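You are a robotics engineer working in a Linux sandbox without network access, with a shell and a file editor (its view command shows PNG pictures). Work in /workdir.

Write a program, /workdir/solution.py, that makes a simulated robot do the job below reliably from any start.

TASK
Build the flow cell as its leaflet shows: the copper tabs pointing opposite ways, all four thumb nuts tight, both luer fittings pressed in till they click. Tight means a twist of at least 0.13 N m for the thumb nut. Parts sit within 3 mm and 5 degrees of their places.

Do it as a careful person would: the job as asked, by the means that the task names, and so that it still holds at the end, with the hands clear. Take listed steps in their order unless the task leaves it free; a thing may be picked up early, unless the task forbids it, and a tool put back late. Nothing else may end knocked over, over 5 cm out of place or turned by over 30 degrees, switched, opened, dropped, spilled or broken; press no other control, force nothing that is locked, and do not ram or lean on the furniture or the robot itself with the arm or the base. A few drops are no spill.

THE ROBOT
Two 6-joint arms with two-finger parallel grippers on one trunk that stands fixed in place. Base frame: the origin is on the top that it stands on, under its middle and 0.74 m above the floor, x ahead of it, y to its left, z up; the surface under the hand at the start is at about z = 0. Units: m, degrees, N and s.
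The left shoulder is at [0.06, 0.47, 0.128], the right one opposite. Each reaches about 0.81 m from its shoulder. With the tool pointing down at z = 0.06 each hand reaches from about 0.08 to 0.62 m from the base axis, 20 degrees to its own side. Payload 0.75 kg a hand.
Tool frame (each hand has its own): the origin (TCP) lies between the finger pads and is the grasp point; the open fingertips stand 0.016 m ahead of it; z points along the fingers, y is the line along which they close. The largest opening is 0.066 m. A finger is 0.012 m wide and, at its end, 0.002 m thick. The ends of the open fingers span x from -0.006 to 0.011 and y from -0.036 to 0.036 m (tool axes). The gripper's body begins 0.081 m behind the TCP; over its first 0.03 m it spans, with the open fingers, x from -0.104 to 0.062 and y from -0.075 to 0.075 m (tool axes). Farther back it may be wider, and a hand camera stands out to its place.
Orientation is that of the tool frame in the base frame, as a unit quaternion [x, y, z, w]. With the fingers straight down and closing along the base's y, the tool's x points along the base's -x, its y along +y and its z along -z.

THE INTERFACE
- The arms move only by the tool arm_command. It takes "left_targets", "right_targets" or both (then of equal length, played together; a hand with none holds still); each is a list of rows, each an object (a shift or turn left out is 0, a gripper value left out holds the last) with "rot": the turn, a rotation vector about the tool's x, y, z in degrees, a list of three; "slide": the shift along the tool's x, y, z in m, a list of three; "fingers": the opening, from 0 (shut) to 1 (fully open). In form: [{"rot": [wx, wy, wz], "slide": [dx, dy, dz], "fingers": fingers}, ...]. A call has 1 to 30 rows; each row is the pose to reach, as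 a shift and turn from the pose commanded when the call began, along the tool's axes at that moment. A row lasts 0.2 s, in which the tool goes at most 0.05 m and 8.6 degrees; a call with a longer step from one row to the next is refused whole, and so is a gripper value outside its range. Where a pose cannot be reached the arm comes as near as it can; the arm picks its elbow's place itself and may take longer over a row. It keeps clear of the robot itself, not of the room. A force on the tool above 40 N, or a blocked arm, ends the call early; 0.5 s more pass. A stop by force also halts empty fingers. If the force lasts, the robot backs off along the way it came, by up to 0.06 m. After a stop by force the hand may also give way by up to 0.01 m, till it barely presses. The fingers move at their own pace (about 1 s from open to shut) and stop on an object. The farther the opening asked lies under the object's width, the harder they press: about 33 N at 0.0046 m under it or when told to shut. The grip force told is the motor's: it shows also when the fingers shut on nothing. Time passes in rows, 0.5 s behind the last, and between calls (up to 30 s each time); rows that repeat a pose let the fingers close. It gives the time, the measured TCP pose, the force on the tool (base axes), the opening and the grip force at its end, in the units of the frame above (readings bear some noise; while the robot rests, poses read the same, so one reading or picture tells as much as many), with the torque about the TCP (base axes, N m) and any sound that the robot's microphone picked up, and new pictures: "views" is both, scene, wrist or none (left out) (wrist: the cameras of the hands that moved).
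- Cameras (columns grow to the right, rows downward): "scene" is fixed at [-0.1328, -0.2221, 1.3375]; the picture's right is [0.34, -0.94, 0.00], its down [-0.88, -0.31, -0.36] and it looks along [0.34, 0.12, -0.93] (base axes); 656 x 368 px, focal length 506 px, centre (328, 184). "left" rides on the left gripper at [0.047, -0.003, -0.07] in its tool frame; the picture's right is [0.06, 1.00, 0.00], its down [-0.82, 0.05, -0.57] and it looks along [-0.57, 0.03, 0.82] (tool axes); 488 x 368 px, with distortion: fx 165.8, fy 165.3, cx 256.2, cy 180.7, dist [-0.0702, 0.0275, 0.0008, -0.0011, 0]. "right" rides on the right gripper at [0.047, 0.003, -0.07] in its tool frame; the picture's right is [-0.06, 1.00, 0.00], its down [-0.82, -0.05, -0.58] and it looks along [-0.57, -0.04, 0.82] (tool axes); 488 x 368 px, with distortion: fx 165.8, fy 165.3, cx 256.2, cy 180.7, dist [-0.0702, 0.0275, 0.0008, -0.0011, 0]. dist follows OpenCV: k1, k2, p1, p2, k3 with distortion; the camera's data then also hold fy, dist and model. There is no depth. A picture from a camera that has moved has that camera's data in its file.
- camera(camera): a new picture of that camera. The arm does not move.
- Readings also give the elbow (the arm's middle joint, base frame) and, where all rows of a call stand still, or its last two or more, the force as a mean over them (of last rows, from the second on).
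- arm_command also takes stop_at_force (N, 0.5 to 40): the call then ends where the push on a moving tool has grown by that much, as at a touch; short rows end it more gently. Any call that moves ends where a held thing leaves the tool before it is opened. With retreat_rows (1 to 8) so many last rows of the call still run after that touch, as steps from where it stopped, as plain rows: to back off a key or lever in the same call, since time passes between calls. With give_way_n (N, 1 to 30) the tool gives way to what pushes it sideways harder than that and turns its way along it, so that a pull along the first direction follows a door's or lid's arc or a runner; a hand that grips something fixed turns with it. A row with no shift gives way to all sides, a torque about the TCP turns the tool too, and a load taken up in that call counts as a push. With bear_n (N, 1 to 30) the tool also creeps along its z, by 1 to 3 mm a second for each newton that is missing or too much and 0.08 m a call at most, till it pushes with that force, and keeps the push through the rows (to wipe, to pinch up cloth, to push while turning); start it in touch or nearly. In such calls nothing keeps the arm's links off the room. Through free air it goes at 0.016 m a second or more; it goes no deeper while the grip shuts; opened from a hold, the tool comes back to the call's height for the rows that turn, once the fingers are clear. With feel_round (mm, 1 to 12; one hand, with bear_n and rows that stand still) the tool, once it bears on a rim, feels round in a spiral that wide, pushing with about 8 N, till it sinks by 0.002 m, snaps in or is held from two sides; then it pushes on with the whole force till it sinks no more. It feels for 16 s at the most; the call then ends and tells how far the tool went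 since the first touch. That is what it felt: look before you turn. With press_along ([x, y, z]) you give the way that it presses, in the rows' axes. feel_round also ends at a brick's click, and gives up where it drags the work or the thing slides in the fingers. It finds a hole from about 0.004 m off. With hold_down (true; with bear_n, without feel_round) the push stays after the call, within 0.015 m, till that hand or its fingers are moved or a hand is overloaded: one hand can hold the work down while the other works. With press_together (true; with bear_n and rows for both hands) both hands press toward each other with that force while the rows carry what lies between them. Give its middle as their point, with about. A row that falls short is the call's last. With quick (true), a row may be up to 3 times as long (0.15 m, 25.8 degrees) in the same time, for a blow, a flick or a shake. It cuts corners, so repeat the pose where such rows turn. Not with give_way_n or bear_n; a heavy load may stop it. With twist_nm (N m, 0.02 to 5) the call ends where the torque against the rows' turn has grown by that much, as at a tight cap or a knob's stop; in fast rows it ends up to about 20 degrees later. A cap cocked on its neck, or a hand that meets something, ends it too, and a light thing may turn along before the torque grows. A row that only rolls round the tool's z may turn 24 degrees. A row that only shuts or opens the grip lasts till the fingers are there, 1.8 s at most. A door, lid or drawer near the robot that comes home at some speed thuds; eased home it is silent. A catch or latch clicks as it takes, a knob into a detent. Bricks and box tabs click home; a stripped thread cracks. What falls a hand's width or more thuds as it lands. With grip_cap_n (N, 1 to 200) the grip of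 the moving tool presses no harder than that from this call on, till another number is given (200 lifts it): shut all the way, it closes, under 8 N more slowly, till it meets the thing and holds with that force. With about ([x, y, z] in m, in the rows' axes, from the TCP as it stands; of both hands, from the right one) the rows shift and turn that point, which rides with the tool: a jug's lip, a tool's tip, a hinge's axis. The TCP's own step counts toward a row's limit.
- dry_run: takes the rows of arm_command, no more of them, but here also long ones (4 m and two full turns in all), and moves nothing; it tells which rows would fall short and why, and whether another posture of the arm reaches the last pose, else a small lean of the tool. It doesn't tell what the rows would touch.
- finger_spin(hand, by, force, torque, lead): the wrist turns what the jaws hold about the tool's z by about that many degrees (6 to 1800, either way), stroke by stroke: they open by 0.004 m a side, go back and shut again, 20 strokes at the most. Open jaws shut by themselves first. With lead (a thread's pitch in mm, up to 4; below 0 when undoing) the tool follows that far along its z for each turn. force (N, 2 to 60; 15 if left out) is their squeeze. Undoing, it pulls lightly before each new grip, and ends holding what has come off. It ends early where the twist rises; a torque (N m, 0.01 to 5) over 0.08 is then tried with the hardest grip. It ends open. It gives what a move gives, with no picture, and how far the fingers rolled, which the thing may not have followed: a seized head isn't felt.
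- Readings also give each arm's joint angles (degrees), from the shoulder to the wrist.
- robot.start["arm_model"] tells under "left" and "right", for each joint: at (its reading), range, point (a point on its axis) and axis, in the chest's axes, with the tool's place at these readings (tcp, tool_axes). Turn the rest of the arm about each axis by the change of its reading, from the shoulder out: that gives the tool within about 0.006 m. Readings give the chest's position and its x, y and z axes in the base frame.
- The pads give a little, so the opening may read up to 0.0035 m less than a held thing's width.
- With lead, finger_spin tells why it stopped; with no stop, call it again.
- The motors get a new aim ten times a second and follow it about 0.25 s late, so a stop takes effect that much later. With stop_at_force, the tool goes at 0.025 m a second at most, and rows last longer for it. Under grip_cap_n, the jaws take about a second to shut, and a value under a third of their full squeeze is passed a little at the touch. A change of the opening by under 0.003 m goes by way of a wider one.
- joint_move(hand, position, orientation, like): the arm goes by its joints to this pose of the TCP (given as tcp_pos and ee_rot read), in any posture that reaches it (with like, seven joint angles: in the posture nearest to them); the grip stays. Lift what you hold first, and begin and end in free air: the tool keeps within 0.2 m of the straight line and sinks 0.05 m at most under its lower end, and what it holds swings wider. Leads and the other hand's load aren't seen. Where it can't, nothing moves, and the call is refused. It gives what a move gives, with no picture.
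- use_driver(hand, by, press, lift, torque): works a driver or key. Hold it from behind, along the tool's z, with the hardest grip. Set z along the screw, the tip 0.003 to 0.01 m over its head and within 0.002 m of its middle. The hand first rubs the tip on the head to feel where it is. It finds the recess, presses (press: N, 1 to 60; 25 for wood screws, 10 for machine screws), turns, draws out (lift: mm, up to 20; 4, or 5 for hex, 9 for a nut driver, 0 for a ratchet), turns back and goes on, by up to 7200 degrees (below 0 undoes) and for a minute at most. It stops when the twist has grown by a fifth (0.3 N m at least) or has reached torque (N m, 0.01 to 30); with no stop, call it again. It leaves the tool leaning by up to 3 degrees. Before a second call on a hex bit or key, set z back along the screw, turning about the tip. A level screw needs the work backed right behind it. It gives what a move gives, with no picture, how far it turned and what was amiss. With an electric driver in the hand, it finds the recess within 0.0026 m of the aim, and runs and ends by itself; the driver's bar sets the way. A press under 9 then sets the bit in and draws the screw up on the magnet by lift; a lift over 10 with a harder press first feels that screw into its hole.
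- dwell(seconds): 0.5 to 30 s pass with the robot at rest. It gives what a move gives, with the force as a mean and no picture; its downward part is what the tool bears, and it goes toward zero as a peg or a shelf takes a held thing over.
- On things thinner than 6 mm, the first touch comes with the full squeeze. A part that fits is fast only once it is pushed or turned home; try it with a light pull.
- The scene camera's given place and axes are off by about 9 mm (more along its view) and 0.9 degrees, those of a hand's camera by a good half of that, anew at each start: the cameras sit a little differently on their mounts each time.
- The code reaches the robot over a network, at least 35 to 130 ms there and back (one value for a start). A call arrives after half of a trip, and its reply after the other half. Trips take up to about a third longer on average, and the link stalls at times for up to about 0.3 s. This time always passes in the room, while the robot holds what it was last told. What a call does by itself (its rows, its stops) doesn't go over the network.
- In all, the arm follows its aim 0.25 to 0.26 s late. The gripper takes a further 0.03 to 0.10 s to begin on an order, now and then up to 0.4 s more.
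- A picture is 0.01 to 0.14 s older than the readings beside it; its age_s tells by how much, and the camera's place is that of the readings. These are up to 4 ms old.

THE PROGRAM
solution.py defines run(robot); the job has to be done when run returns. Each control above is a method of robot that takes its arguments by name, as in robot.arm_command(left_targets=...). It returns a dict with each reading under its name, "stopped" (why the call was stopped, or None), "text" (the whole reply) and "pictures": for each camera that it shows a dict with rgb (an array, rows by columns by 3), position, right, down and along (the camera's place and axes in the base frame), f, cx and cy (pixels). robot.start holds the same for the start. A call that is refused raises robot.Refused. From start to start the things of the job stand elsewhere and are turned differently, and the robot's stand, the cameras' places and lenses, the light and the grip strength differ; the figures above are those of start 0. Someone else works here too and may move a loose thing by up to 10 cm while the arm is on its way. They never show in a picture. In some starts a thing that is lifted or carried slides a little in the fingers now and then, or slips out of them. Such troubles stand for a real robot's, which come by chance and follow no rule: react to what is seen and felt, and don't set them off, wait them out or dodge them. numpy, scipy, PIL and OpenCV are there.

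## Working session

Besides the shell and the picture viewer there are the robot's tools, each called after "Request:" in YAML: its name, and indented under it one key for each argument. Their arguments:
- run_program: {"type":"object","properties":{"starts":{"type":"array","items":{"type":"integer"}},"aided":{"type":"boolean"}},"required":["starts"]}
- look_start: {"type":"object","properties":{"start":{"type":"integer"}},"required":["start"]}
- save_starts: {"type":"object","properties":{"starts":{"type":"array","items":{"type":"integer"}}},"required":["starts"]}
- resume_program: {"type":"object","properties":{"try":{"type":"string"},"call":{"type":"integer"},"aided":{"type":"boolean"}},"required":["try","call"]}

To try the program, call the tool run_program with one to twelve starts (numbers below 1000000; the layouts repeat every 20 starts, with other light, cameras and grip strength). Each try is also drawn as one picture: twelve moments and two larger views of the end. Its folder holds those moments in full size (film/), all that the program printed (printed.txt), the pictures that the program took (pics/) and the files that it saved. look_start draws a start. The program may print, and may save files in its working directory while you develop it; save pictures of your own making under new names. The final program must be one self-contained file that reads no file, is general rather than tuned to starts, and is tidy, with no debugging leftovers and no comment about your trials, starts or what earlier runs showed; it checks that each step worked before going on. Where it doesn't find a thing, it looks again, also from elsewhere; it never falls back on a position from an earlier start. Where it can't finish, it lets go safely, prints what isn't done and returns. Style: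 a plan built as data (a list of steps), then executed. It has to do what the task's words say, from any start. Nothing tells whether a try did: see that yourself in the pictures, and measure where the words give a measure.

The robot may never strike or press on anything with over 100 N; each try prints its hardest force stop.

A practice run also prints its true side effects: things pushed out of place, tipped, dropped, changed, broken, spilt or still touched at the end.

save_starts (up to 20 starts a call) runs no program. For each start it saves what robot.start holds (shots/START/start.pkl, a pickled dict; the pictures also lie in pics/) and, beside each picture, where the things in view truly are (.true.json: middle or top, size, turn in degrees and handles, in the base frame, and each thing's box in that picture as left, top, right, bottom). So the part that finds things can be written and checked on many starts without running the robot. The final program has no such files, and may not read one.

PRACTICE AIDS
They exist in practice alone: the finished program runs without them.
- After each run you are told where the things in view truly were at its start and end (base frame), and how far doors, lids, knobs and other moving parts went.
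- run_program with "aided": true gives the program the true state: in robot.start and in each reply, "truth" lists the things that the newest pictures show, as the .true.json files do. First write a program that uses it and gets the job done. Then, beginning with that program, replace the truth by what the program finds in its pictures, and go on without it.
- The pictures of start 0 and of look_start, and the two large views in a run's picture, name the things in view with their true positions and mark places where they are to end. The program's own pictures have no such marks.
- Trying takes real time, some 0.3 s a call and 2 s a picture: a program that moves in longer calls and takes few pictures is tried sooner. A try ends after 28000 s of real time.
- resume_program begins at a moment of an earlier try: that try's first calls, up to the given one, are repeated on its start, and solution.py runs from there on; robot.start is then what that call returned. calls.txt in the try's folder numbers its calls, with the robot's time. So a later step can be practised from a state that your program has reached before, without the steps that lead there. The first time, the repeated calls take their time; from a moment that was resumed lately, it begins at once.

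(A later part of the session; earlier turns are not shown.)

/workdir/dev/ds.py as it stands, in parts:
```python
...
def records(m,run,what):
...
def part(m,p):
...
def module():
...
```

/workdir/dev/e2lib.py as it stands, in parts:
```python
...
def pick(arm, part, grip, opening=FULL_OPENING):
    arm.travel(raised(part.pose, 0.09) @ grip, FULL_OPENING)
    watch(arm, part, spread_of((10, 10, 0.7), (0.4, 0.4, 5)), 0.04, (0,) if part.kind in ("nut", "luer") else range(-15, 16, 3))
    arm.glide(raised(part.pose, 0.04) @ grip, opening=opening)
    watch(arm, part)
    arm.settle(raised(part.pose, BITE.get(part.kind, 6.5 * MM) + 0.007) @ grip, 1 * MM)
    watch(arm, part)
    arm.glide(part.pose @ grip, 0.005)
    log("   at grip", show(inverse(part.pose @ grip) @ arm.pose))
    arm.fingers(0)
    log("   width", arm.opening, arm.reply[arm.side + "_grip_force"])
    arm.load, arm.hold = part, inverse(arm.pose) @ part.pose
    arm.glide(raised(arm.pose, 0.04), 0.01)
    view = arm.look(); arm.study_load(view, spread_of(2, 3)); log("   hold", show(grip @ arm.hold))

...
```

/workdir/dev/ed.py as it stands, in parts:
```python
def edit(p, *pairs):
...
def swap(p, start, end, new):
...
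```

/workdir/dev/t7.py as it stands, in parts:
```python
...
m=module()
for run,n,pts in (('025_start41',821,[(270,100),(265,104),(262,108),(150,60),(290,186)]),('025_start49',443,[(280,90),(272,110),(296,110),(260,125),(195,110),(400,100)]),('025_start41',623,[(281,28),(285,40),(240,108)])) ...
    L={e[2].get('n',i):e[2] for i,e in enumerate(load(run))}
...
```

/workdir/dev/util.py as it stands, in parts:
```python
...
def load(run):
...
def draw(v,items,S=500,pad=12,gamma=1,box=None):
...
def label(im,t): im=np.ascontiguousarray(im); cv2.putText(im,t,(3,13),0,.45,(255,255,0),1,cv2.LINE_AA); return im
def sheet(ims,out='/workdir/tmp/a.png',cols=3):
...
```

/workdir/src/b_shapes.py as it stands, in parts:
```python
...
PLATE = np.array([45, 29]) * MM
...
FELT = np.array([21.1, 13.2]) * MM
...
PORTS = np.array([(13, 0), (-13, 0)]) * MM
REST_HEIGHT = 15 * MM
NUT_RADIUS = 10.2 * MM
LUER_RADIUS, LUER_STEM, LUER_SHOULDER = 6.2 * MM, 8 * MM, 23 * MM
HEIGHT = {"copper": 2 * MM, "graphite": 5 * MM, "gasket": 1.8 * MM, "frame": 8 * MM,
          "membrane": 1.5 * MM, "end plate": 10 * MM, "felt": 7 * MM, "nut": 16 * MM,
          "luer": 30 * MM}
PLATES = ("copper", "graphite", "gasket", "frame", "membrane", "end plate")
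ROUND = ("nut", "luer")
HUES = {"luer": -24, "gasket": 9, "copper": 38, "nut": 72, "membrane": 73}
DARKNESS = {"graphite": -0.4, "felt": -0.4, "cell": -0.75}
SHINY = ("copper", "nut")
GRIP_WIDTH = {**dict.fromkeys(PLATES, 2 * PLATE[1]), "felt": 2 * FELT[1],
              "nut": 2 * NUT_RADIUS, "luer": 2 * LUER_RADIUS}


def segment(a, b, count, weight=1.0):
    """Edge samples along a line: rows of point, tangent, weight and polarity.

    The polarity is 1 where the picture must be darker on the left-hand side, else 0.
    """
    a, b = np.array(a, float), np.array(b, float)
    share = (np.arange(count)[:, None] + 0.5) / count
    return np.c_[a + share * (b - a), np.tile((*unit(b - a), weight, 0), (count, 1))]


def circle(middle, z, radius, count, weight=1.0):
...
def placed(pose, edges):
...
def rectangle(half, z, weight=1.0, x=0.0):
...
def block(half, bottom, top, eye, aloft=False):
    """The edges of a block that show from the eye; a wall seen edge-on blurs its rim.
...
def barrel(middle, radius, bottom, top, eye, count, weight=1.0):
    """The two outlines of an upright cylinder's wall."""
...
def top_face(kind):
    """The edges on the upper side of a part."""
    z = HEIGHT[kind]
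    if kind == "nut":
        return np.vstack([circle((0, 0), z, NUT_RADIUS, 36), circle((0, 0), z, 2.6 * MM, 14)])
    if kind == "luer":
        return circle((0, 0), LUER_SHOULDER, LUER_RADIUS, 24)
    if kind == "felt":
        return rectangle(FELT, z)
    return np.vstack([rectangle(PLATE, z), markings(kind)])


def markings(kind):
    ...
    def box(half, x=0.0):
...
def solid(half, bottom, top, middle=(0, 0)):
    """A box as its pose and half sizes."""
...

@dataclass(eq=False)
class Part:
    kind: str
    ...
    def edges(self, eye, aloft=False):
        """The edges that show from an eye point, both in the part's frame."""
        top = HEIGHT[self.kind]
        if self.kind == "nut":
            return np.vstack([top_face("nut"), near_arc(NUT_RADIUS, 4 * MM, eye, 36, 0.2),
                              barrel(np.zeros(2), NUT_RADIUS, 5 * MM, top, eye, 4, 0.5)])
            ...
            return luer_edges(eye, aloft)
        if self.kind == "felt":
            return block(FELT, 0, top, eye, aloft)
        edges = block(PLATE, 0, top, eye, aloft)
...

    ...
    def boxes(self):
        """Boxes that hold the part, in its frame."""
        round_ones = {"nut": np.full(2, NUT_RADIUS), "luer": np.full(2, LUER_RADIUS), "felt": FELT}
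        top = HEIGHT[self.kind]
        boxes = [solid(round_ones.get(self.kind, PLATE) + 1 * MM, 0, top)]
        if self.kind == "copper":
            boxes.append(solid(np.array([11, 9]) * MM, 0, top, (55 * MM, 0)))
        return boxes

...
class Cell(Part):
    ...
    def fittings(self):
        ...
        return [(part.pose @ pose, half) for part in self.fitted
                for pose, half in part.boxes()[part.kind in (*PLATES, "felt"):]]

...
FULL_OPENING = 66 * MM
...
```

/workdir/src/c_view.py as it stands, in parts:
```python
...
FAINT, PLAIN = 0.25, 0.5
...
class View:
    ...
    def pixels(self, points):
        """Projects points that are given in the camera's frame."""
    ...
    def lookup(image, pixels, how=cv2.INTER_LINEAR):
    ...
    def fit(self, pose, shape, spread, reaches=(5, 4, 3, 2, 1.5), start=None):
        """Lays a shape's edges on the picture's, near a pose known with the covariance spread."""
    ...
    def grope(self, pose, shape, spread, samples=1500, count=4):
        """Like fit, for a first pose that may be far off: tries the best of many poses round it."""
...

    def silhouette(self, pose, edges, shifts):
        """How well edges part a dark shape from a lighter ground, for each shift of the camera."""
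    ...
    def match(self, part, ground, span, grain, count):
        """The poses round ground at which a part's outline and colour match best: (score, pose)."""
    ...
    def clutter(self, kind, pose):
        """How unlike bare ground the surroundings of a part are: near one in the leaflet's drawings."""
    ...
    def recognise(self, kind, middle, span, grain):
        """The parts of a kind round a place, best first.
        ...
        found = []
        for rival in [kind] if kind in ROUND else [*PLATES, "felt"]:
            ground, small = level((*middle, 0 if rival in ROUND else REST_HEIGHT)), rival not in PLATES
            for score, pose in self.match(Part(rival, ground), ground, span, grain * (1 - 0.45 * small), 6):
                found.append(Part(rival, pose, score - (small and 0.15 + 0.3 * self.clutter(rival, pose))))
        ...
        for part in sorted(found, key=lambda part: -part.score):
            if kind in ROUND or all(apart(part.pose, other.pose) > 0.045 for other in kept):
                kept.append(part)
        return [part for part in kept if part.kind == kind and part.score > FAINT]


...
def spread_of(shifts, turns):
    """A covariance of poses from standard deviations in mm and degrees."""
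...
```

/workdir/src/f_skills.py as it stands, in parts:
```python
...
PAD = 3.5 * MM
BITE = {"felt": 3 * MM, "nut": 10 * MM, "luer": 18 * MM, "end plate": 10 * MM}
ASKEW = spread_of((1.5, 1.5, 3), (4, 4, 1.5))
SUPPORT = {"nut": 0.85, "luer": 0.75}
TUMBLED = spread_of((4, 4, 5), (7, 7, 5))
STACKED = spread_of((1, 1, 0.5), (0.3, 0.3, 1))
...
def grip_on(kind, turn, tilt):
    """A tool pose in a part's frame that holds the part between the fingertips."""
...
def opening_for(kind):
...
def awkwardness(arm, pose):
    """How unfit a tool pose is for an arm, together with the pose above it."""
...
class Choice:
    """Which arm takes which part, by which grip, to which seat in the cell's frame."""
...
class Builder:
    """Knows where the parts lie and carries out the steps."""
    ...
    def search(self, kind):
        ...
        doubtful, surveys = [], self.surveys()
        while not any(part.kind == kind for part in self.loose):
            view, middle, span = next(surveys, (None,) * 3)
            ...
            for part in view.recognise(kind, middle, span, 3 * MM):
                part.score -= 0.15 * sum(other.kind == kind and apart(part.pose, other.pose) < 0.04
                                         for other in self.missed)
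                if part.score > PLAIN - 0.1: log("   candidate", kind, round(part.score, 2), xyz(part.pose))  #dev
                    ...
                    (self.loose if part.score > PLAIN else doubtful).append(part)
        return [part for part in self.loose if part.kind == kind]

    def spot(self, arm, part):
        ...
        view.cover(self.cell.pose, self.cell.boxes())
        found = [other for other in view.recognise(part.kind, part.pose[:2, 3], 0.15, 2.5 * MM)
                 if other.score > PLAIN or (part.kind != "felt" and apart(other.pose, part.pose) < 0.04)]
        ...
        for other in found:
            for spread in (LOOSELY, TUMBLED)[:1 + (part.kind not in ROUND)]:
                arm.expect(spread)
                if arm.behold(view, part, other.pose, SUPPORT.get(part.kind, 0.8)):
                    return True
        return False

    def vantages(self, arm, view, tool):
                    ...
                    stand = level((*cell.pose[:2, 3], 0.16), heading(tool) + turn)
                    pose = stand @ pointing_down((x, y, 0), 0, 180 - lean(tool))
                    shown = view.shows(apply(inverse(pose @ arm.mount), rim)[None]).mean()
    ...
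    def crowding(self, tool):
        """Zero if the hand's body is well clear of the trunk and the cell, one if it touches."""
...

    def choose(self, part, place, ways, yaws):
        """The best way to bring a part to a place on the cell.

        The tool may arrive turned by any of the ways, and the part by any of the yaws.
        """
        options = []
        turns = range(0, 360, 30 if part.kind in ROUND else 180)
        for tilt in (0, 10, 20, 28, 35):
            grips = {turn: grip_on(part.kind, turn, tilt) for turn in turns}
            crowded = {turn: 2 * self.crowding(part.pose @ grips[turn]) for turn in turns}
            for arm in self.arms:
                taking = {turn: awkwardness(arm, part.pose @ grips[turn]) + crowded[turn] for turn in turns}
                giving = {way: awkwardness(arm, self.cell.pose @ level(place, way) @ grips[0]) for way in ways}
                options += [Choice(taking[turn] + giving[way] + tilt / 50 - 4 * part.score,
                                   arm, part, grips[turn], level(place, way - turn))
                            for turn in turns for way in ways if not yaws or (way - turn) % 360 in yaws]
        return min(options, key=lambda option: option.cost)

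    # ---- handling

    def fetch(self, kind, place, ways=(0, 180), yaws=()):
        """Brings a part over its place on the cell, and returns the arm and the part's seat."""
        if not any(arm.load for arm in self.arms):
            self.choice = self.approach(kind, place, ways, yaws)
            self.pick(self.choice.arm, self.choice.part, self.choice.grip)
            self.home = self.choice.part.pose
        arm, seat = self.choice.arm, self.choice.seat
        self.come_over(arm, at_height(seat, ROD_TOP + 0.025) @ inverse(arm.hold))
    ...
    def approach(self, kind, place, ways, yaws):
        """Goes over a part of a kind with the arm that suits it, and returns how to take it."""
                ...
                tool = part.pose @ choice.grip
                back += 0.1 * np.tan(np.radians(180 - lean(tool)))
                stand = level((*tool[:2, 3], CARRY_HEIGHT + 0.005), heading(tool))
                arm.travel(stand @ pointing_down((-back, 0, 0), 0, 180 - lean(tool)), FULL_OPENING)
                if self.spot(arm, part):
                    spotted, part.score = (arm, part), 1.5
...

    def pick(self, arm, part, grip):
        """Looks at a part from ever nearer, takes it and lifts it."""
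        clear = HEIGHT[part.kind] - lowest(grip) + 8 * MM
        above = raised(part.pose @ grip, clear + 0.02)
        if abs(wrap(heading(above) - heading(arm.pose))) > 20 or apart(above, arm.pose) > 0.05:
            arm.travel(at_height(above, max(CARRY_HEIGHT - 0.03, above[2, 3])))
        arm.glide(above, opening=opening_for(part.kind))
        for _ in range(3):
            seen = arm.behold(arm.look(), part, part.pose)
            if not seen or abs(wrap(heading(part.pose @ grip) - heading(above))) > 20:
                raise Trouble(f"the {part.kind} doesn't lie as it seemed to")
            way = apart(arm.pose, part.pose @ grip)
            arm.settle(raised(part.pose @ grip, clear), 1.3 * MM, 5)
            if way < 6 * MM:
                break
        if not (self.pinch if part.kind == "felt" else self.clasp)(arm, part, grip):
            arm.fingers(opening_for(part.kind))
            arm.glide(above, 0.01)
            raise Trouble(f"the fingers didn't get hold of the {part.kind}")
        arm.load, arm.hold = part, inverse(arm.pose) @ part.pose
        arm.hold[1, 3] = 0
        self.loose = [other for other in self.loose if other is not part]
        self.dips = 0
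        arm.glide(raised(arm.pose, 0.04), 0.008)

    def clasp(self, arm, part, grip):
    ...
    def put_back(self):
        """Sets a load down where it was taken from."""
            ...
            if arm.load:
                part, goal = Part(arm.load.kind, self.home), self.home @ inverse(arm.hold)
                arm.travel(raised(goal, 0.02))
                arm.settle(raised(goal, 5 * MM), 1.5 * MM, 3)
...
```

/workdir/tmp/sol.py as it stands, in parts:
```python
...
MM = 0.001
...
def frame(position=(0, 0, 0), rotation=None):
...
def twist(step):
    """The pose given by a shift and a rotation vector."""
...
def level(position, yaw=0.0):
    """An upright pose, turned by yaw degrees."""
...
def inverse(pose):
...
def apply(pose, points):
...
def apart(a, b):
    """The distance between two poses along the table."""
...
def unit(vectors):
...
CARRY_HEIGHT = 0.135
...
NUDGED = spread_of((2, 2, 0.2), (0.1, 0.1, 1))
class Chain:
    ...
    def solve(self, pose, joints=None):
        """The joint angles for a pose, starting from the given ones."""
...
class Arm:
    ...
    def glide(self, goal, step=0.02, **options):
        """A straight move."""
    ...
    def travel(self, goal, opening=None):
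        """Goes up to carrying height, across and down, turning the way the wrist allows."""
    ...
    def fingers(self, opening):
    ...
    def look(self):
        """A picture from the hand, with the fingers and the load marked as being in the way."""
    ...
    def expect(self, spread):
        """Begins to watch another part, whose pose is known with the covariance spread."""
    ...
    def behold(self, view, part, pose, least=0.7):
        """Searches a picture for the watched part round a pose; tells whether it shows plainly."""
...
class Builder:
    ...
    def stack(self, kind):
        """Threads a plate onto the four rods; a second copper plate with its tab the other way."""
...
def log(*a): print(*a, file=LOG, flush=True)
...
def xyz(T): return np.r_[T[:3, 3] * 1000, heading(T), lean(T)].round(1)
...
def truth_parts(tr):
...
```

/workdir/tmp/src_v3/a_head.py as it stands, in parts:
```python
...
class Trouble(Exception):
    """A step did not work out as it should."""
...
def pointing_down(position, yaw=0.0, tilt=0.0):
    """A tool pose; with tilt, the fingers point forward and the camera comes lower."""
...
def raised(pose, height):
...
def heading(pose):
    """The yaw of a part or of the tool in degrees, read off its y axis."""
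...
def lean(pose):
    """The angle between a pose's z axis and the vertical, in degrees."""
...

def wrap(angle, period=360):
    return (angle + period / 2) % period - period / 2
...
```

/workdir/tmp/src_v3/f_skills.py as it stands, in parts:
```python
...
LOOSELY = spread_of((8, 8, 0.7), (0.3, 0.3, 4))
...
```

```bash
cd /workdir/dev && python3 - <<'E'
from ed import *
edit('b_shapes.py',
("""          "luer": 30 * MM}
""","""          "luer": 30 * MM, "lying luer": 2 * LUER_RADIUS}
"""),
("""ROUND = ("nut", "luer")
HUES = {"luer": -24,""","""ROUND = ("nut", "luer")
FLAT = (*PLATES, "felt")
LUERS = ("luer", "lying luer")
HUES = {**dict.fromkeys(LUERS, -24),"""),
(""""nut": 2 * NUT_RADIUS, "luer": 2 * LUER_RADIUS}
""",""""nut": 2 * NUT_RADIUS, **dict.fromkeys(LUERS, 2 * LUER_RADIUS)}
ON_ITS_SIDE = twist([15.3 * MM, 0, LUER_RADIUS, 0, -np.pi / 2, 0])
"""),
("""    if kind == "felt":
        return rectangle(FELT, z)
""","""    if kind == "lying luer":
        return lying_luer_edges(np.array([0, 0, 1.0]))
    if kind == "felt":
        return rectangle(FELT, z)
"""),
("""    if kind == "felt":
        return box(FELT)
""","""    if kind == "felt":
        return box(FELT)
    if kind == "lying luer":
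        return np.maximum(box((7.5 * MM, LUER_RADIUS)), box((15 * MM, 2 * MM)))
"""),
("""@dataclass(eq=False)
class Part:""",'''def lying_luer_edges(eye):
    """The outline of a luer on its side, with its stem toward x."""
    eye, middle = apply(inverse(ON_ITS_SIDE), eye), np.zeros(2)
    steps = np.array([(2, 0.6, 8), (6.2, 8, 22.6), (2.1, 22.6, 30)]) * MM
    edges = np.vstack([shape for radius, bottom, top in steps for shape in (
        barrel(middle, radius, bottom, top, eye, int((top - bottom) / (1.4 * MM))),
        *(circle(middle, z, radius, int(radius / (0.25 * MM)), 0.6) for z in (bottom, top)))])
    rays = edges[:, None, :3] + unit(eye - edges[:, :3])[:, None] * np.arange(-25, 25, 0.5)[:, None] * MM
    out, z = np.linalg.norm(rays[..., :2], axis=2), rays[..., 2]
    for radius, bottom, top in steps - np.array([0.3, -0.2, 0.2]) * MM:
        edges[((out < radius) & (z > bottom) & (z < top)).any(1), 6] = 0
    return placed(ON_ITS_SIDE, edges[edges[:, 6] > 0])


@dataclass(eq=False)
class Part:'''),
("""        if self.kind == "felt":
            return block(""","""        if self.kind == "lying luer":
            return lying_luer_edges(eye)
        if self.kind == "felt":
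            return block("""),
("""        round_ones = {"nut": np.full(2, NUT_RADIUS), "luer": np.full(2, LUER_RADIUS), "felt": FELT}
        top = HEIGHT[self.kind]
        boxes = [solid(round_ones.get(self.kind, PLATE) + 1 * MM, 0, top)]
""","""        halves = {"nut": (NUT_RADIUS, NUT_RADIUS), "luer": (LUER_RADIUS, LUER_RADIUS),
                  "lying luer": (15 * MM, LUER_RADIUS), "felt": FELT}
        top = HEIGHT[self.kind]
        boxes = [solid(np.add(halves.get(self.kind, PLATE), 1 * MM), 0, top)]
"""),
("""[part.kind in (*PLATES, "felt"):]""","""[part.kind in FLAT:]"""))
edit('c_view.py',
("""        for rival in [kind] if kind in ROUND else [*PLATES, "felt"]:
            ground, small = level((*middle, 0 if rival in ROUND else REST_HEIGHT)), rival not in PLATES
""","""        for rival in FLAT if kind in FLAT else forms(kind):
            ground, small = level((*middle, REST_HEIGHT * (rival in FLAT))), rival not in PLATES
"""),
("""            if kind in ROUND or all(apart(part.pose, other.pose) > 0.045 for other in kept):
                kept.append(part)
        return [part for part in kept if part.kind == kind and part.score > FAINT]
""","""            if all(apart(part.pose, other.pose) > (0.045 if kind in FLAT else 0.018) for other in kept):
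                kept.append(part)
        return [part for part in kept if part.kind in forms(kind) and part.score > FAINT]
"""),
("""    def silhouette(self""",'''    def shows_bore(self, pose):
        """Whether a lying luer has the dark bore of its barb at the end toward minus x."""
        face = pose @ frame((-14.7 * MM, 0, LUER_RADIUS))
        spots = np.dstack(np.meshgrid(0, *[np.linspace(-1.2, 1.2, 7) * MM] * 2)).reshape(1, -1, 3)
        ring = circle((0, 0), 0, 1.8 * MM, 8)[:, None, (2, 0, 1)]
        spots = np.stack(np.meshgrid(0, *[np.linspace(-1.2, 1.2, 7) * MM] * 2), -1).reshape(1, -1, 3)
        middle, rim = (self.lookup(self.image[..., 0], self.pixels(apply(face, points)))
                       for points in (spots, spots + ring))
        return (middle / np.sort(rim, 0)[1]).min()

    def silhouette(self'''))
edit('c_view.py',("""        spots = np.dstack(np.meshgrid(0, *[np.linspace(-1.2, 1.2, 7) * MM] * 2)).reshape(1, -1, 3)
""",""))
edit('b_shapes.py',("""def segment(a, b""",'''def forms(kind):
    """The kinds under which a part may be found."""
    return LUERS if kind in LUERS else (kind,)


def segment(a, b'''))
E
cat > t12.py <<'E'
from ds import *
m=module(); ims=[]; done=set()
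for run in ('025_start43','025_start41','025_start52','025_start59'):
  for n,c,v,(kind,middle,span,grain),truth,alltruth in records(m,run,'rec'):
    if kind!='luer': continue
    out=[]
    for k in m.LUERS:
        g=m.level((*middle,0)); out.append([(round(float(s),2),m.xyz(p)[[0,1,3]].round().astype(int).tolist()) for s,p in v.match(m.Part(k,g),g,span,grain*.55,2) if s>.5 and v.clutter(k,p)<.5])
    if any(out): print(run[-2:],n,c,out)
  for n,c,v,(p,pose,spread,least,tool),truth,alltruth in records(m,run,'beh'):
    if p[0]!='luer' or n in done: continue
    done.add(n)
    g=m.level((*pose[:2,3],0)); s,q=v.match(m.Part('lying luer',g),g,.03,.0014,1)[0]
    P=m.Part('lying luer',q); f=v.grope(m.inverse(v.pose)@q,P.edges,m.spread_of((6,6,2),(.3,.3,6)))
    if (f.pose[:3,3]@f.pose[:3,0])<0: f.pose=f.pose@m.level((0,0,0),180)
    f=v.fit(f.pose,P.edges,m.spread_of(1,1)); u=v.grope(m.inverse(v.pose)@pose,m.Part('luer',0).edges,spread)
    print('   beh',n,round(s,2),'lying',round(f.support,2),m.xyz(v.pose@f.pose),'upright',round(u.support,2),'bore',round(v.shows_bore(f.pose),2))
    if run[-2:]=='43': ims.append(label(draw(v,[(f.pose,P.edges(m.inverse(f.pose)[:3,3]))],S=300,pad=6),f'{n} {f.support:.2f}'))
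sheet(ims[:18],cols=6)
E
python3 t12.py
```

```text
43 753 scene [[(0.7, [500, -234, 0])], [(0.56, [508, -240, 135]), (0.54, [440, -248, 30])]]
43 755 right [[(0.93, [493, -252, 0])], [(0.68, [435, -264, 36]), (0.58, [497, -252, 96])]]
43 785 right [[(0.69, [430, -264, 0])], [(0.66, [434, -262, 36])]]
43 787 right [[(0.7, [426, -265, 0])], [(0.62, [434, -262, 36])]]
43 790 left [[], [(0.53, [658, 8, 144])]]
43 794 scene [[], [(0.54, [440, -248, 30])]]
43 796 right [[(0.64, [425, -265, 0])], [(0.56, [435, -263, 30])]]
43 800 right [[(0.69, [426, -258, 0])], [(0.62, [436, -264, 30])]]
43 802 right [[(0.65, [432, -271, 0])], [(0.58, [434, -265, 45])]]
43 804 right [[(0.53, [415, -284, 0])], []]
43 806 right [[(0.68, [427, -266, 0])], [(0.62, [434, -262, 36])]]
43 808 right [[(0.64, [423, -269, 0])], [(0.59, [434, -262, 36])]]
43 814 right [[(0.68, [429, -265, 0])], [(0.63, [435, -262, 36])]]
43 819 right [[(0.66, [431, -265, 0])], [(0.64, [435, -262, 36])]]
43 829 scene [[(0.62, [434, -242, 0])], [(0.55, [440, -248, 30])]]
43 831 right [[(0.61, [429, -262, 0])], [(0.55, [439, -260, 30])]]
43 835 right [[(0.66, [428, -257, 0])], [(0.61, [436, -264, 30])]]
43 837 right [[(0.62, [434, -266, 0])], [(0.59, [434, -262, 30])]]
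43 853 scene [[(0.62, [434, -242, 0])], [(0.55, [442, -248, 30])]]
43 855 right [[(0.68, [431, -262, 0])], [(0.65, [435, -261, 36])]]
43 857 right [[(0.65, [428, -264, 0])], [(0.6, [438, -260, 36])]]
43 859 scene [[(0.62, [434, -242, 0])], [(0.55, [442, -248, 30])]]
43 861 right [[(0.62, [429, -262, 0])], [(0.56, [439, -260, 30])]]
43 865 right [[(0.68, [428, -257, 0])], [(0.62, [436, -262, 30])]]
43 867 right [[(0.67, [434, -266, 0])], [(0.6, [434, -262, 30])]]
43 869 right [[(0.52, [418, -279, 0])], []]
43 871 right [[(0.65, [431, -264, 0])], [(0.62, [436, -260, 36])]]
43 873 right [[(0.64, [428, -266, 0])], [(0.58, [439, -259, 36])]]
43 924 right [[(0.68, [424, -282, 0])], [(0.65, [428, -280, 36])]]
   beh 755 0.58 lying 0.44 [ 494.7 -251.7    0.3   12.     0.1] upright 0.86 bore 1.0
   beh 757 0.57 lying 0.41 [ 494.9 -250.7    0.8   27.2    0. ] upright 0.87 bore 1.0
   beh 761 0.55 lying 0.41 [ 494.5 -250.5    2.1   29.5    0.1] upright 0.93 bore 1.0
   beh 785 0.66 lying 0.88 [ 433.  -263.5   -0.6   34.4    0.1] upright 0.66 bore 1.05
   beh 787 0.63 lying 0.92 [ 432.7 -263.8   -0.9   35.3    0.1] upright 0.64 bore 0.99
   beh 790 0.54 lying 0.84 [655.    9.4  -0.8 -32.9   0.1] upright 0.58 bore 0.93
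   beh 806 0.63 lying 1.0 [ 432.6 -263.7   -0.6   34.7    0.1] upright 0.67 bore 1.06
   beh 808 0.59 lying 0.93 [ 432.6 -263.6   -1.    35.2    0. ] upright 0.77 bore 1.07
   beh 811 0.66 lying 0.95 [ 433.7 -262.4   -0.4   35.1    0.1] upright 0.64 bore 1.1
   beh 814 0.64 lying 0.94 [ 433.9 -262.9   -0.5   35.5    0. ] upright 0.75 bore 1.03
   beh 816 0.67 lying 0.95 [ 434.5 -262.3   -0.    35.6    0.1] upright 0.63 bore 1.08
   beh 819 0.65 lying 0.91 [ 434.5 -263.    -0.4   34.     0. ] upright 0.71 bore 1.03
   beh 821 0.66 lying 0.91 [ 434.6 -262.     0.4   35.1    0.1] upright 0.72 bore 1.08
   beh 855 0.66 lying 0.92 [ 434.7 -262.1    0.4   30.8    0. ] upright 0.65 bore 1.07
   beh 857 0.6 lying 0.94 [ 435.9 -261.2   -0.1   30.6    0.1] upright 0.66 bore 1.05
   beh 871 0.63 lying 0.94 [ 434.6 -261.6    0.6   30.3    0. ] upright 0.7 bore 1.02
   beh 873 0.59 lying 0.99 [ 436.4 -260.3   -0.6   31.     0. ] upright 0.85 bore 1.06
   beh 876 0.62 lying 0.91 [ 436.  -260.8    2.2   30.     0.1] upright 0.78 bore 1.06
   beh 924 0.66 lying 0.82 [ 427.6 -280.9   -0.2   29.8    0. ] upright 0.72 bore 1.11
   beh 926 0.68 lying 0.9 [ 426.9 -280.6   -0.1   29.3    0. ] upright 0.64 bore 1.16
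41 1233 scene [[(0.84, [300, -504, 0]), (0.83, [496, -62, 0])], [(0.58, [305, -511, 135]), (0.57, [505, -60, 15])]]
41 1235 right [[(0.93, [278, -517, 0])], [(0.58, [281, -519, 96])]]
41 1265 right [[(0.9, [495, -85, 0])], [(0.58, [502, -84, 12])]]
   beh 1235 0.58 lying 0.48 [ 281.1 -518.4   -0.2   46.6    0.1] upright 0.81 bore 1.01
   beh 1237 0.57 lying 0.31 [ 279.2 -517.9   -0.6   10.1    0. ] upright 0.87 bore 1.0
   beh 1265 0.58 lying 0.47 [503.3 -84.1   0.5   8.9   0. ] upright 0.85 bore 1.0
   beh 1267 0.58 lying 0.48 [500.  -84.1  -0.6  29.7   0. ] upright 0.92 bore 1.03
52 965 scene [[(0.87, [153, -240, 0])], [(0.58, [156, -245, 135]), (0.57, [496, -427, 135])]]
52 967 right [[(0.89, [160, -260, 0])], [(0.59, [160, -254, 84])]]
52 994 right [[(0.91, [495, -439, 0])], [(0.58, [502, -442, 96])]]
   beh 967 0.58 lying 0.5 [ 159.8 -256.8    0.5   80.7    0. ] upright 0.88 bore 1.01
   beh 970 0.58 lying 0.46 [ 160.4 -255.8    0.    58.2    0. ] upright 0.81 bore 1.04
   beh 994 0.57 lying 0.53 [ 499.2 -440.8   -0.1  -12.1    0. ] upright 0.78 bore 1.0
   beh 996 0.56 lying 0.44 [ 500.  -438.9   -1.    25.5    0.1] upright 0.89 bore 1.0
59 877 scene [[(0.92, [338, -254, 0]), (0.8, [501, -380, 0])], [(0.58, [508, -386, 135]), (0.55, [341, -257, 135])]]
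59 879 right [[(0.9, [335, -255, 0])], [(0.55, [339, -252, 24])]]
59 904 right [[(0.93, [497, -389, 0])], [(0.58, [501, -390, 168])]]
   beh 879 0.56 lying 0.44 [ 339.5 -252.7   -0.1   44.2    0.1] upright 0.94 bore 1.02
   beh 881 0.56 lying 0.37 [ 337.1 -253.5    0.1   37.     0.1] upright 0.82 bore 1.01
   beh 904 0.58 lying 0.44 [ 499.  -390.     0.1    5.6    0. ] upright 0.85 bore 1.0
   beh 906 0.57 lying 0.35 [ 501.8 -390.1    0.4   44.7    0.1] upright 0.83 bore 1.0
   beh 909 0.55 lying 0.41 [ 498.1 -389.3    1.4   -3.2    0. ] upright 0.89 bore 1.0
```

View /workdir/tmp/a.png

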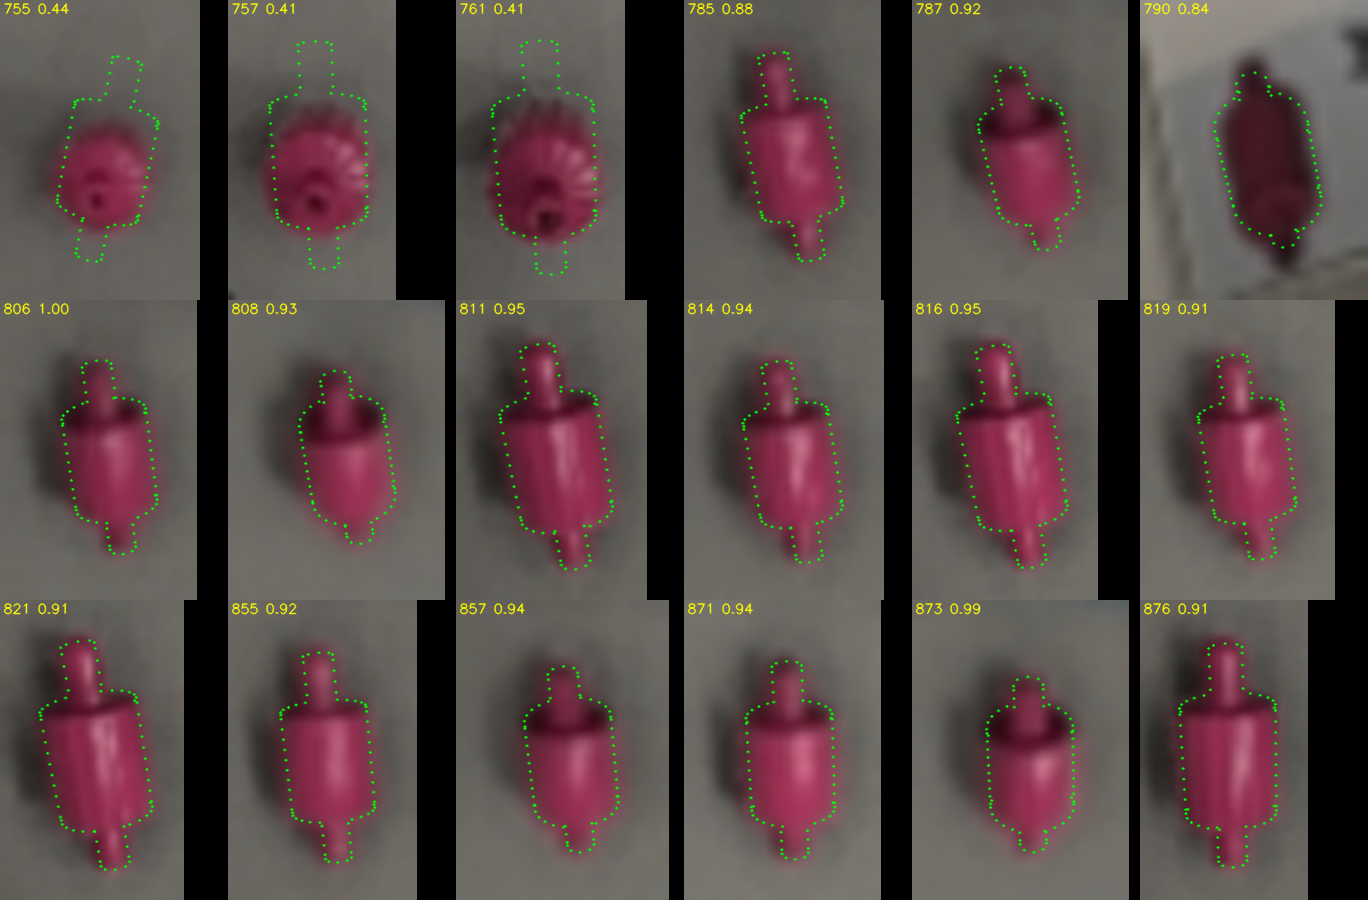

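```bash
cd /workdir/dev && python3 - <<'E'
from ed import *
edit('c_view.py',
("""        for rival in FLAT if kind in FLAT else forms(kind):
""","""        for rival in FLAT if kind in FLAT else [kind]:
"""),
("""            if all(apart(part.pose, other.pose) > (0.045 if kind in FLAT else 0.018) for other in kept):
                kept.append(part)
        return [part for part in kept if part.kind in forms(kind) and part.score > FAINT]
""",'''            if kind in ROUND or all(apart(part.pose, other.pose) > 0.045 for other in kept):
                kept.append(part)
        return [part for part in kept if part.kind == kind and part.score > FAINT]

    def stance(self, luer):
        """A luer that was taken for standing: as it is, or lying if that fits the picture better."""
        lying = Part("lying luer", luer.pose)
        lying.pose = self.match(lying, luer.pose, 0.02, 1.4 * MM, 1)[0][1]
        stands, lies = (self.grope(inverse(self.pose) @ part.pose, part.edges, LOOSELY).support
                        for part in (luer, lying))
        log("   stance", round(stands, 2), round(lies, 2))  #dev
        return lying if lies > stands + 0.04 else luer
'''),
("""        return (middle / np.sort(rim, 0)[1]).min()
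""","""        log("   bore", (middle / np.sort(rim, 0)[1]).min())  #dev
        return (middle / np.sort(rim, 0)[1]).min() < 0.85
"""))
edit('b_shapes.py',('''def forms(kind):
    """The kinds under which a part may be found."""
    return LUERS if kind in LUERS else (kind,)
''','''def name_of(kind):
    """The kind under which a part is searched for."""
    return "luer" if kind in LUERS else kind
'''))
edit('a_head.py',('''def wrap(angle''','''def tilt_of(tool):
    """How far the fingers point forward from straight down, in degrees."""
    x, _, z = (level((0, 0, 0), -heading(tool)) @ tool)[:3, 2]
    return np.degrees(np.arctan2(x, -z))


def wrap(angle'''))
edit('f_skills.py',
('"luer": 18 * MM,','"luer": 18 * MM, "lying luer": 9.2 * MM,'),
("while not any(part.kind == kind for part in self.loose):","while not any(name_of(part.kind) == kind for part in self.loose):"),
("""sum(other.kind == kind and apart(part.pose, other.pose) < 0.04
                                         for other in self.missed)""","""sum(name_of(other.kind) == kind and apart(part.pose, other.pose) < 0.04
                                         for other in self.missed)"""),
("return [part for part in self.loose if part.kind == kind]","return [part for part in self.loose if name_of(part.kind) == kind]"),
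("view.recognise(part.kind, part.pose[:2, 3], 0.15, 2.5 * MM)","view.recognise(name_of(part.kind), part.pose[:2, 3], 0.15, 2.5 * MM)"),
("""            for spread in (LOOSELY, TUMBLED)[:1 + (part.kind not in ROUND)]:
                arm.expect(spread)
                if arm.behold(view, part, other.pose, SUPPORT.get(part.kind, 0.8)):
                    return True
""","""            other = view.stance(other) if other.kind == "luer" else other
            for spread in (LOOSELY, TUMBLED) if other.kind in FLAT else (ON_TABLE_OR_MAT,):
                arm.expect(spread)
                if arm.behold(view, other, other.pose, SUPPORT.get(other.kind, 0.8)):
                    part.kind, part.pose = other.kind, other.pose
                    return True
"""),
("TUMBLED = ","ON_TABLE_OR_MAT = spread_of((8, 8, 2.5), (0.3, 0.3, 4))\nTUMBLED = "),
("pose = stand @ pointing_down((x, y, 0), 0, 180 - lean(tool))","pose = stand @ pointing_down((x, y, 0), 0, tilt_of(tool))"),
("""                back += 0.1 * np.tan(np.radians(180 - lean(tool)))
                stand = level((*tool[:2, 3], CARRY_HEIGHT + 0.005), heading(tool))
                arm.travel(stand @ pointing_down((-back, 0, 0), 0, 180 - lean(tool)), FULL_OPENING)
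""","""                tilt = 10 if part.kind == "lying luer" else tilt_of(tool)
                stand = level((*tool[:2, 3], CARRY_HEIGHT + 0.005), heading(tool))
                arm.travel(stand @ pointing_down((-back - 0.1 * np.tan(np.radians(tilt)), 0, 0), 0, tilt), FULL_OPENING)
"""),
("""            self.choice = self.approach(kind, place, ways, yaws)
            self.pick(self.choice.arm, self.choice.part, self.choice.grip)
            self.home = self.choice.part.pose
""","""            self.choice = choice = self.approach(kind, place, ways, yaws)
            (self.right_luer if choice.part.kind == "lying luer" else self.pick)(choice.arm, choice.part, choice.grip)
            self.home = choice.arm.load.pose
"""),
("""                part, goal = Part(arm.load.kind, self.home), self.home @ inverse(arm.hold)
""","""                part = Part(arm.load.kind, level(self.home[:3, 3], heading(self.home)))
                goal = self.home @ inverse(arm.hold)
"""),
("""        arm.fingers(opening_for(part.kind))
        self.cell.fitted.append""","""        arm.fingers(opening_for(part.kind) - 5 * MM * (part.kind == "luer"))
        self.cell.fitted.append"""),
)
swap('f_skills.py','    def choose(self','    # ---- handling','''    def choose(self, part, place, ways, yaws):
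        """The best way to bring a part to a place on the cell.

        The tool may arrive turned by any of the ways, and the part by any of the yaws. A lying
        luer arrives with the hand leaning far over, which only has room between the nuts.
        """
        options, tilts, upright = [], (0, 10, 20, 28, 35), np.eye(4)
        turns = range(0, 360, 30 if part.kind in ROUND else 180)
        if part.kind == "lying luer":
            tilts, upright = (38,), inverse(ON_ITS_SIDE)
            ways = [side * (90 + np.sign(place[0]) * off) for side in (1, -1) for off in (18, 26, 34)]

        def cost(arm, tool):
            return awkwardness(arm, tool) + 2 * self.crowding(tool)

        for tilt in tilts:
            grips = {turn: grip_on(part.kind, turn, tilt) for turn in turns}
            for arm in self.arms:
                taking = {turn: cost(arm, part.pose @ grips[turn]) for turn in turns}
                giving = {way: cost(arm, self.cell.pose @ level(place, way) @ upright @ grips[0]) for way in ways}
                options += [Choice(taking[turn] + giving[way] + tilt / 50 - 4 * part.score, arm, part, grips[turn],
                                   level(place, way - turn * (part.kind != "lying luer")))
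                            for turn in turns for way in ways if not yaws or (way - turn) % 360 in yaws]
        return min(options, key=lambda option: option.cost)

''')
edit('f_skills.py',('''    def pick(self, arm, part, grip):
        """Looks at a part from ever nearer, takes it and lifts it."""
        clear''','''    def pick(self, arm, part, grip):
        self.hover(arm, part, grip)
        self.lift(arm, part, grip)

    def right_luer(self, arm, part, grip):
        """Takes a lying luer from behind its barb. If the stem shows there, it first turns the luer round."""
        forward = level((0, 0, 0), heading(grip))
        self.hover(arm, part, grip)
        part.pose, grip = part.pose @ forward, inverse(forward) @ grip
        arm.expect(NUDGED)
        view = arm.look()
        if not arm.behold(view, part, part.pose):
            raise Trouble("the luer doesn't lie as it seemed to")
        if not view.shows_bore(inverse(view.pose) @ part.pose):
            self.pick(arm, part, grip_on(part.kind, 0, 0))
            bearing = arm.chain.bearing(arm.pose)
            self.home = level(part.pose[:3, 3], bearing + np.copysign(130, wrap(heading(arm.pose) - bearing)))
            self.put_back()
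            raise Trouble("the luer lay the wrong way round")
        self.lift(arm, part, grip)
        arm.load, arm.hold = Part("luer", part.pose @ ON_ITS_SIDE), arm.hold @ ON_ITS_SIDE

    def hover(self, arm, part, grip):
        """Looks at a part from ever nearer, and ends with open fingers just over it."""
        clear'''),
('''            if way < 6 * MM:
                break
        if not (self.pinch''','''            if way < 6 * MM:
                break

    def lift(self, arm, part, grip):
        if not (self.pinch'''),
("            arm.glide(above, 0.01)\n","            arm.glide(raised(arm.pose, 0.04), 0.01)\n"))
E
cat > p1.py <<'E'
_carry = carry_out
def carry_out(builder, steps):
    return _carry(builder, steps)
E
sed -n '/def crowding/,/return ramp/p' ../src/f_skills.py; cat > t13.py <<'E'
from ds import *
m=module()
class R: pass
for lay in range(20):
    r=R(); r.start=pickle.load(open(f'/workdir/shots/{lay}/start.pkl','rb')); b=m.Builder(r)
    import json; tr=m.truth_parts(json.load(open(f'/workdir/shots/{lay}/pics/000_scene.true.json')))
    c=[p for p in tr if p.kind=='cell']
    if not c: print(lay,'no cell'); continue
    b.cell=c[0]; out=[]
    for port in (0,1):
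        for h in (0,60,120):
            p=m.Part('lying luer',m.level((.43,-.26,0),h),0)
            ch=b.choose(p,(*m.PORTS[port],.069),(0,180),())
            T=b.cell.pose@ch.seat@m.inverse(m.ON_ITS_SIDE)@m.grip_on('lying luer',0,38)
            out.append(f'{ch.arm.side[0]}{ch.cost-.76:.2f}')
        out.append(str(np.degrees(ch.arm.chain.solve(T)).round().astype(int)))
    print(lay,m.xyz(b.cell.pose)[[0,1,3]].round(),*out)
E
python3 t13.py
```

```text
    def crowding(self, tool):
        """Zero if the hand's body is well clear of the trunk and the cell, one if it touches."""
        points = apply(tool, hand_points())
        tower, half = solid(PLATE, 0, ROD_TOP + 0.01)
        return ramp(min(gap(points, *box) for box in [*TRUNK, (self.cell.pose @ tower, half)]), 0.02, 0)
0 [305. -30. -90.] r0.27 r0.25 r0.29 [ 79  43  66 -47  95 -62] r0.29 r0.26 r0.31 [43 42 68 50 88 67]
1 [ 239. -125.  -89.] r0.26 r0.24 r0.28 [ 85  24 100 -44  88 -47] r0.26 r0.23 r0.28 [42 29 90 43 93 48]
2 [297. -40. -94.] r0.26 r0.24 r0.28 [ 79  43  66 -45  98 -59] r0.28 r0.26 r0.30 [43 41 68 49 91 64]
3 [282. -35. -17.] r0.48 r0.46 r0.50 [ 72  11 121 -87  26 -72] r0.36 r0.33 r0.38 [ 47  17 112  71  46  70]
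4 [302. -77. -86.] r0.28 r0.25 r0.30 [ 78  32  86 -49  86 -57] r0.26 r0.24 r0.28 [41 41 68 45 98 57]
5 [279. -25. -17.] r0.45 r0.43 r0.47 [ 73  12 119 -85  27 -73] r0.36 r0.34 r0.38 [ 48  18 110  71  46  71]
6 [361. -33. -66.] r0.32 r0.30 r0.34 [ 73  32  86 -57  68 -71] r1.23 r1.20 r1.24 [ 63  16 112 -85  17 -81]
7 [ 134. -111.  -73.] r1.15 r1.12 r1.16 [ 64  35  80  24 112  28] r0.25 r0.23 r0.27 [57 26 96 42 92 46]
8 [264. -28. -80.] r0.28 r0.25 r0.30 [ 84  37  77 -49  89 -60] r0.28 r0.25 r0.30 [47 41 68 48 92 63]
9 [ 308.  -46. -176.] r0.31 r0.29 r0.33 [40 27 94 57 70 66] r0.83 r0.80 r0.84 [ 50  11 120  91  20  72]
10 [336. -24. -95.] r0.28 r0.26 r0.30 [ 76  44  64 -49  92 -66] r0.29 r0.27 r0.31 [41 45 62 51 87 70]
11 [265. -16. -11.] r0.68 r0.66 r0.70 [ 74  12 119 -89  22 -73] r0.35 r0.33 r0.37 [ 49  19 107  68  50  71]
12 [ 304. -139.  -95.] r1.51 r0.24 r0.29 [ 75  26  96 -46  87 -51] r1.50 r0.23 r0.27 [35 34 82 42 96 50]
13 [306. -28. -86.] r0.28 r0.25 r0.30 [ 79  41  69 -48  92 -63] r0.28 r0.26 r0.30 [43 44 63 49 92 66]
14 [ 138. -239.   14.] r0.22 r0.20 r0.24 [ 93  15 115 -29  95 -28] r0.28 r0.26 r0.30 [ 31  -7 145  52  73  43]
15 [ 346. -131.  140.] r1.62 r0.35 r0.40 [ 35   7 126  81  37  66] r1.62 r0.35 r0.40 [ 65   7 127 -81  37 -66]
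16 [303. -40. -85.] r0.28 r0.25 r0.30 [ 79  38  75 -49  89 -61] r0.28 r0.25 r0.30 [43 43 66 49 92 64]
17 [ 200. -224. -159.] r0.26 r0.24 r0.28 [ 28   5 129  46  80  41] r0.24 r0.21 r0.25 [ 83  18 110 -34  93 -35]
18 [273. -21. -93.] r0.27 r0.25 r0.29 [ 83  41  70 -47  94 -61] r0.28 r0.26 r0.30 [46 41 69 50 89 65]
19 [289. -34. -82.] r0.28 r0.26 r0.30 [ 81  37  76 -49  88 -61] r0.28 r0.25 r0.30 [45 43 65 48 93 64]
```

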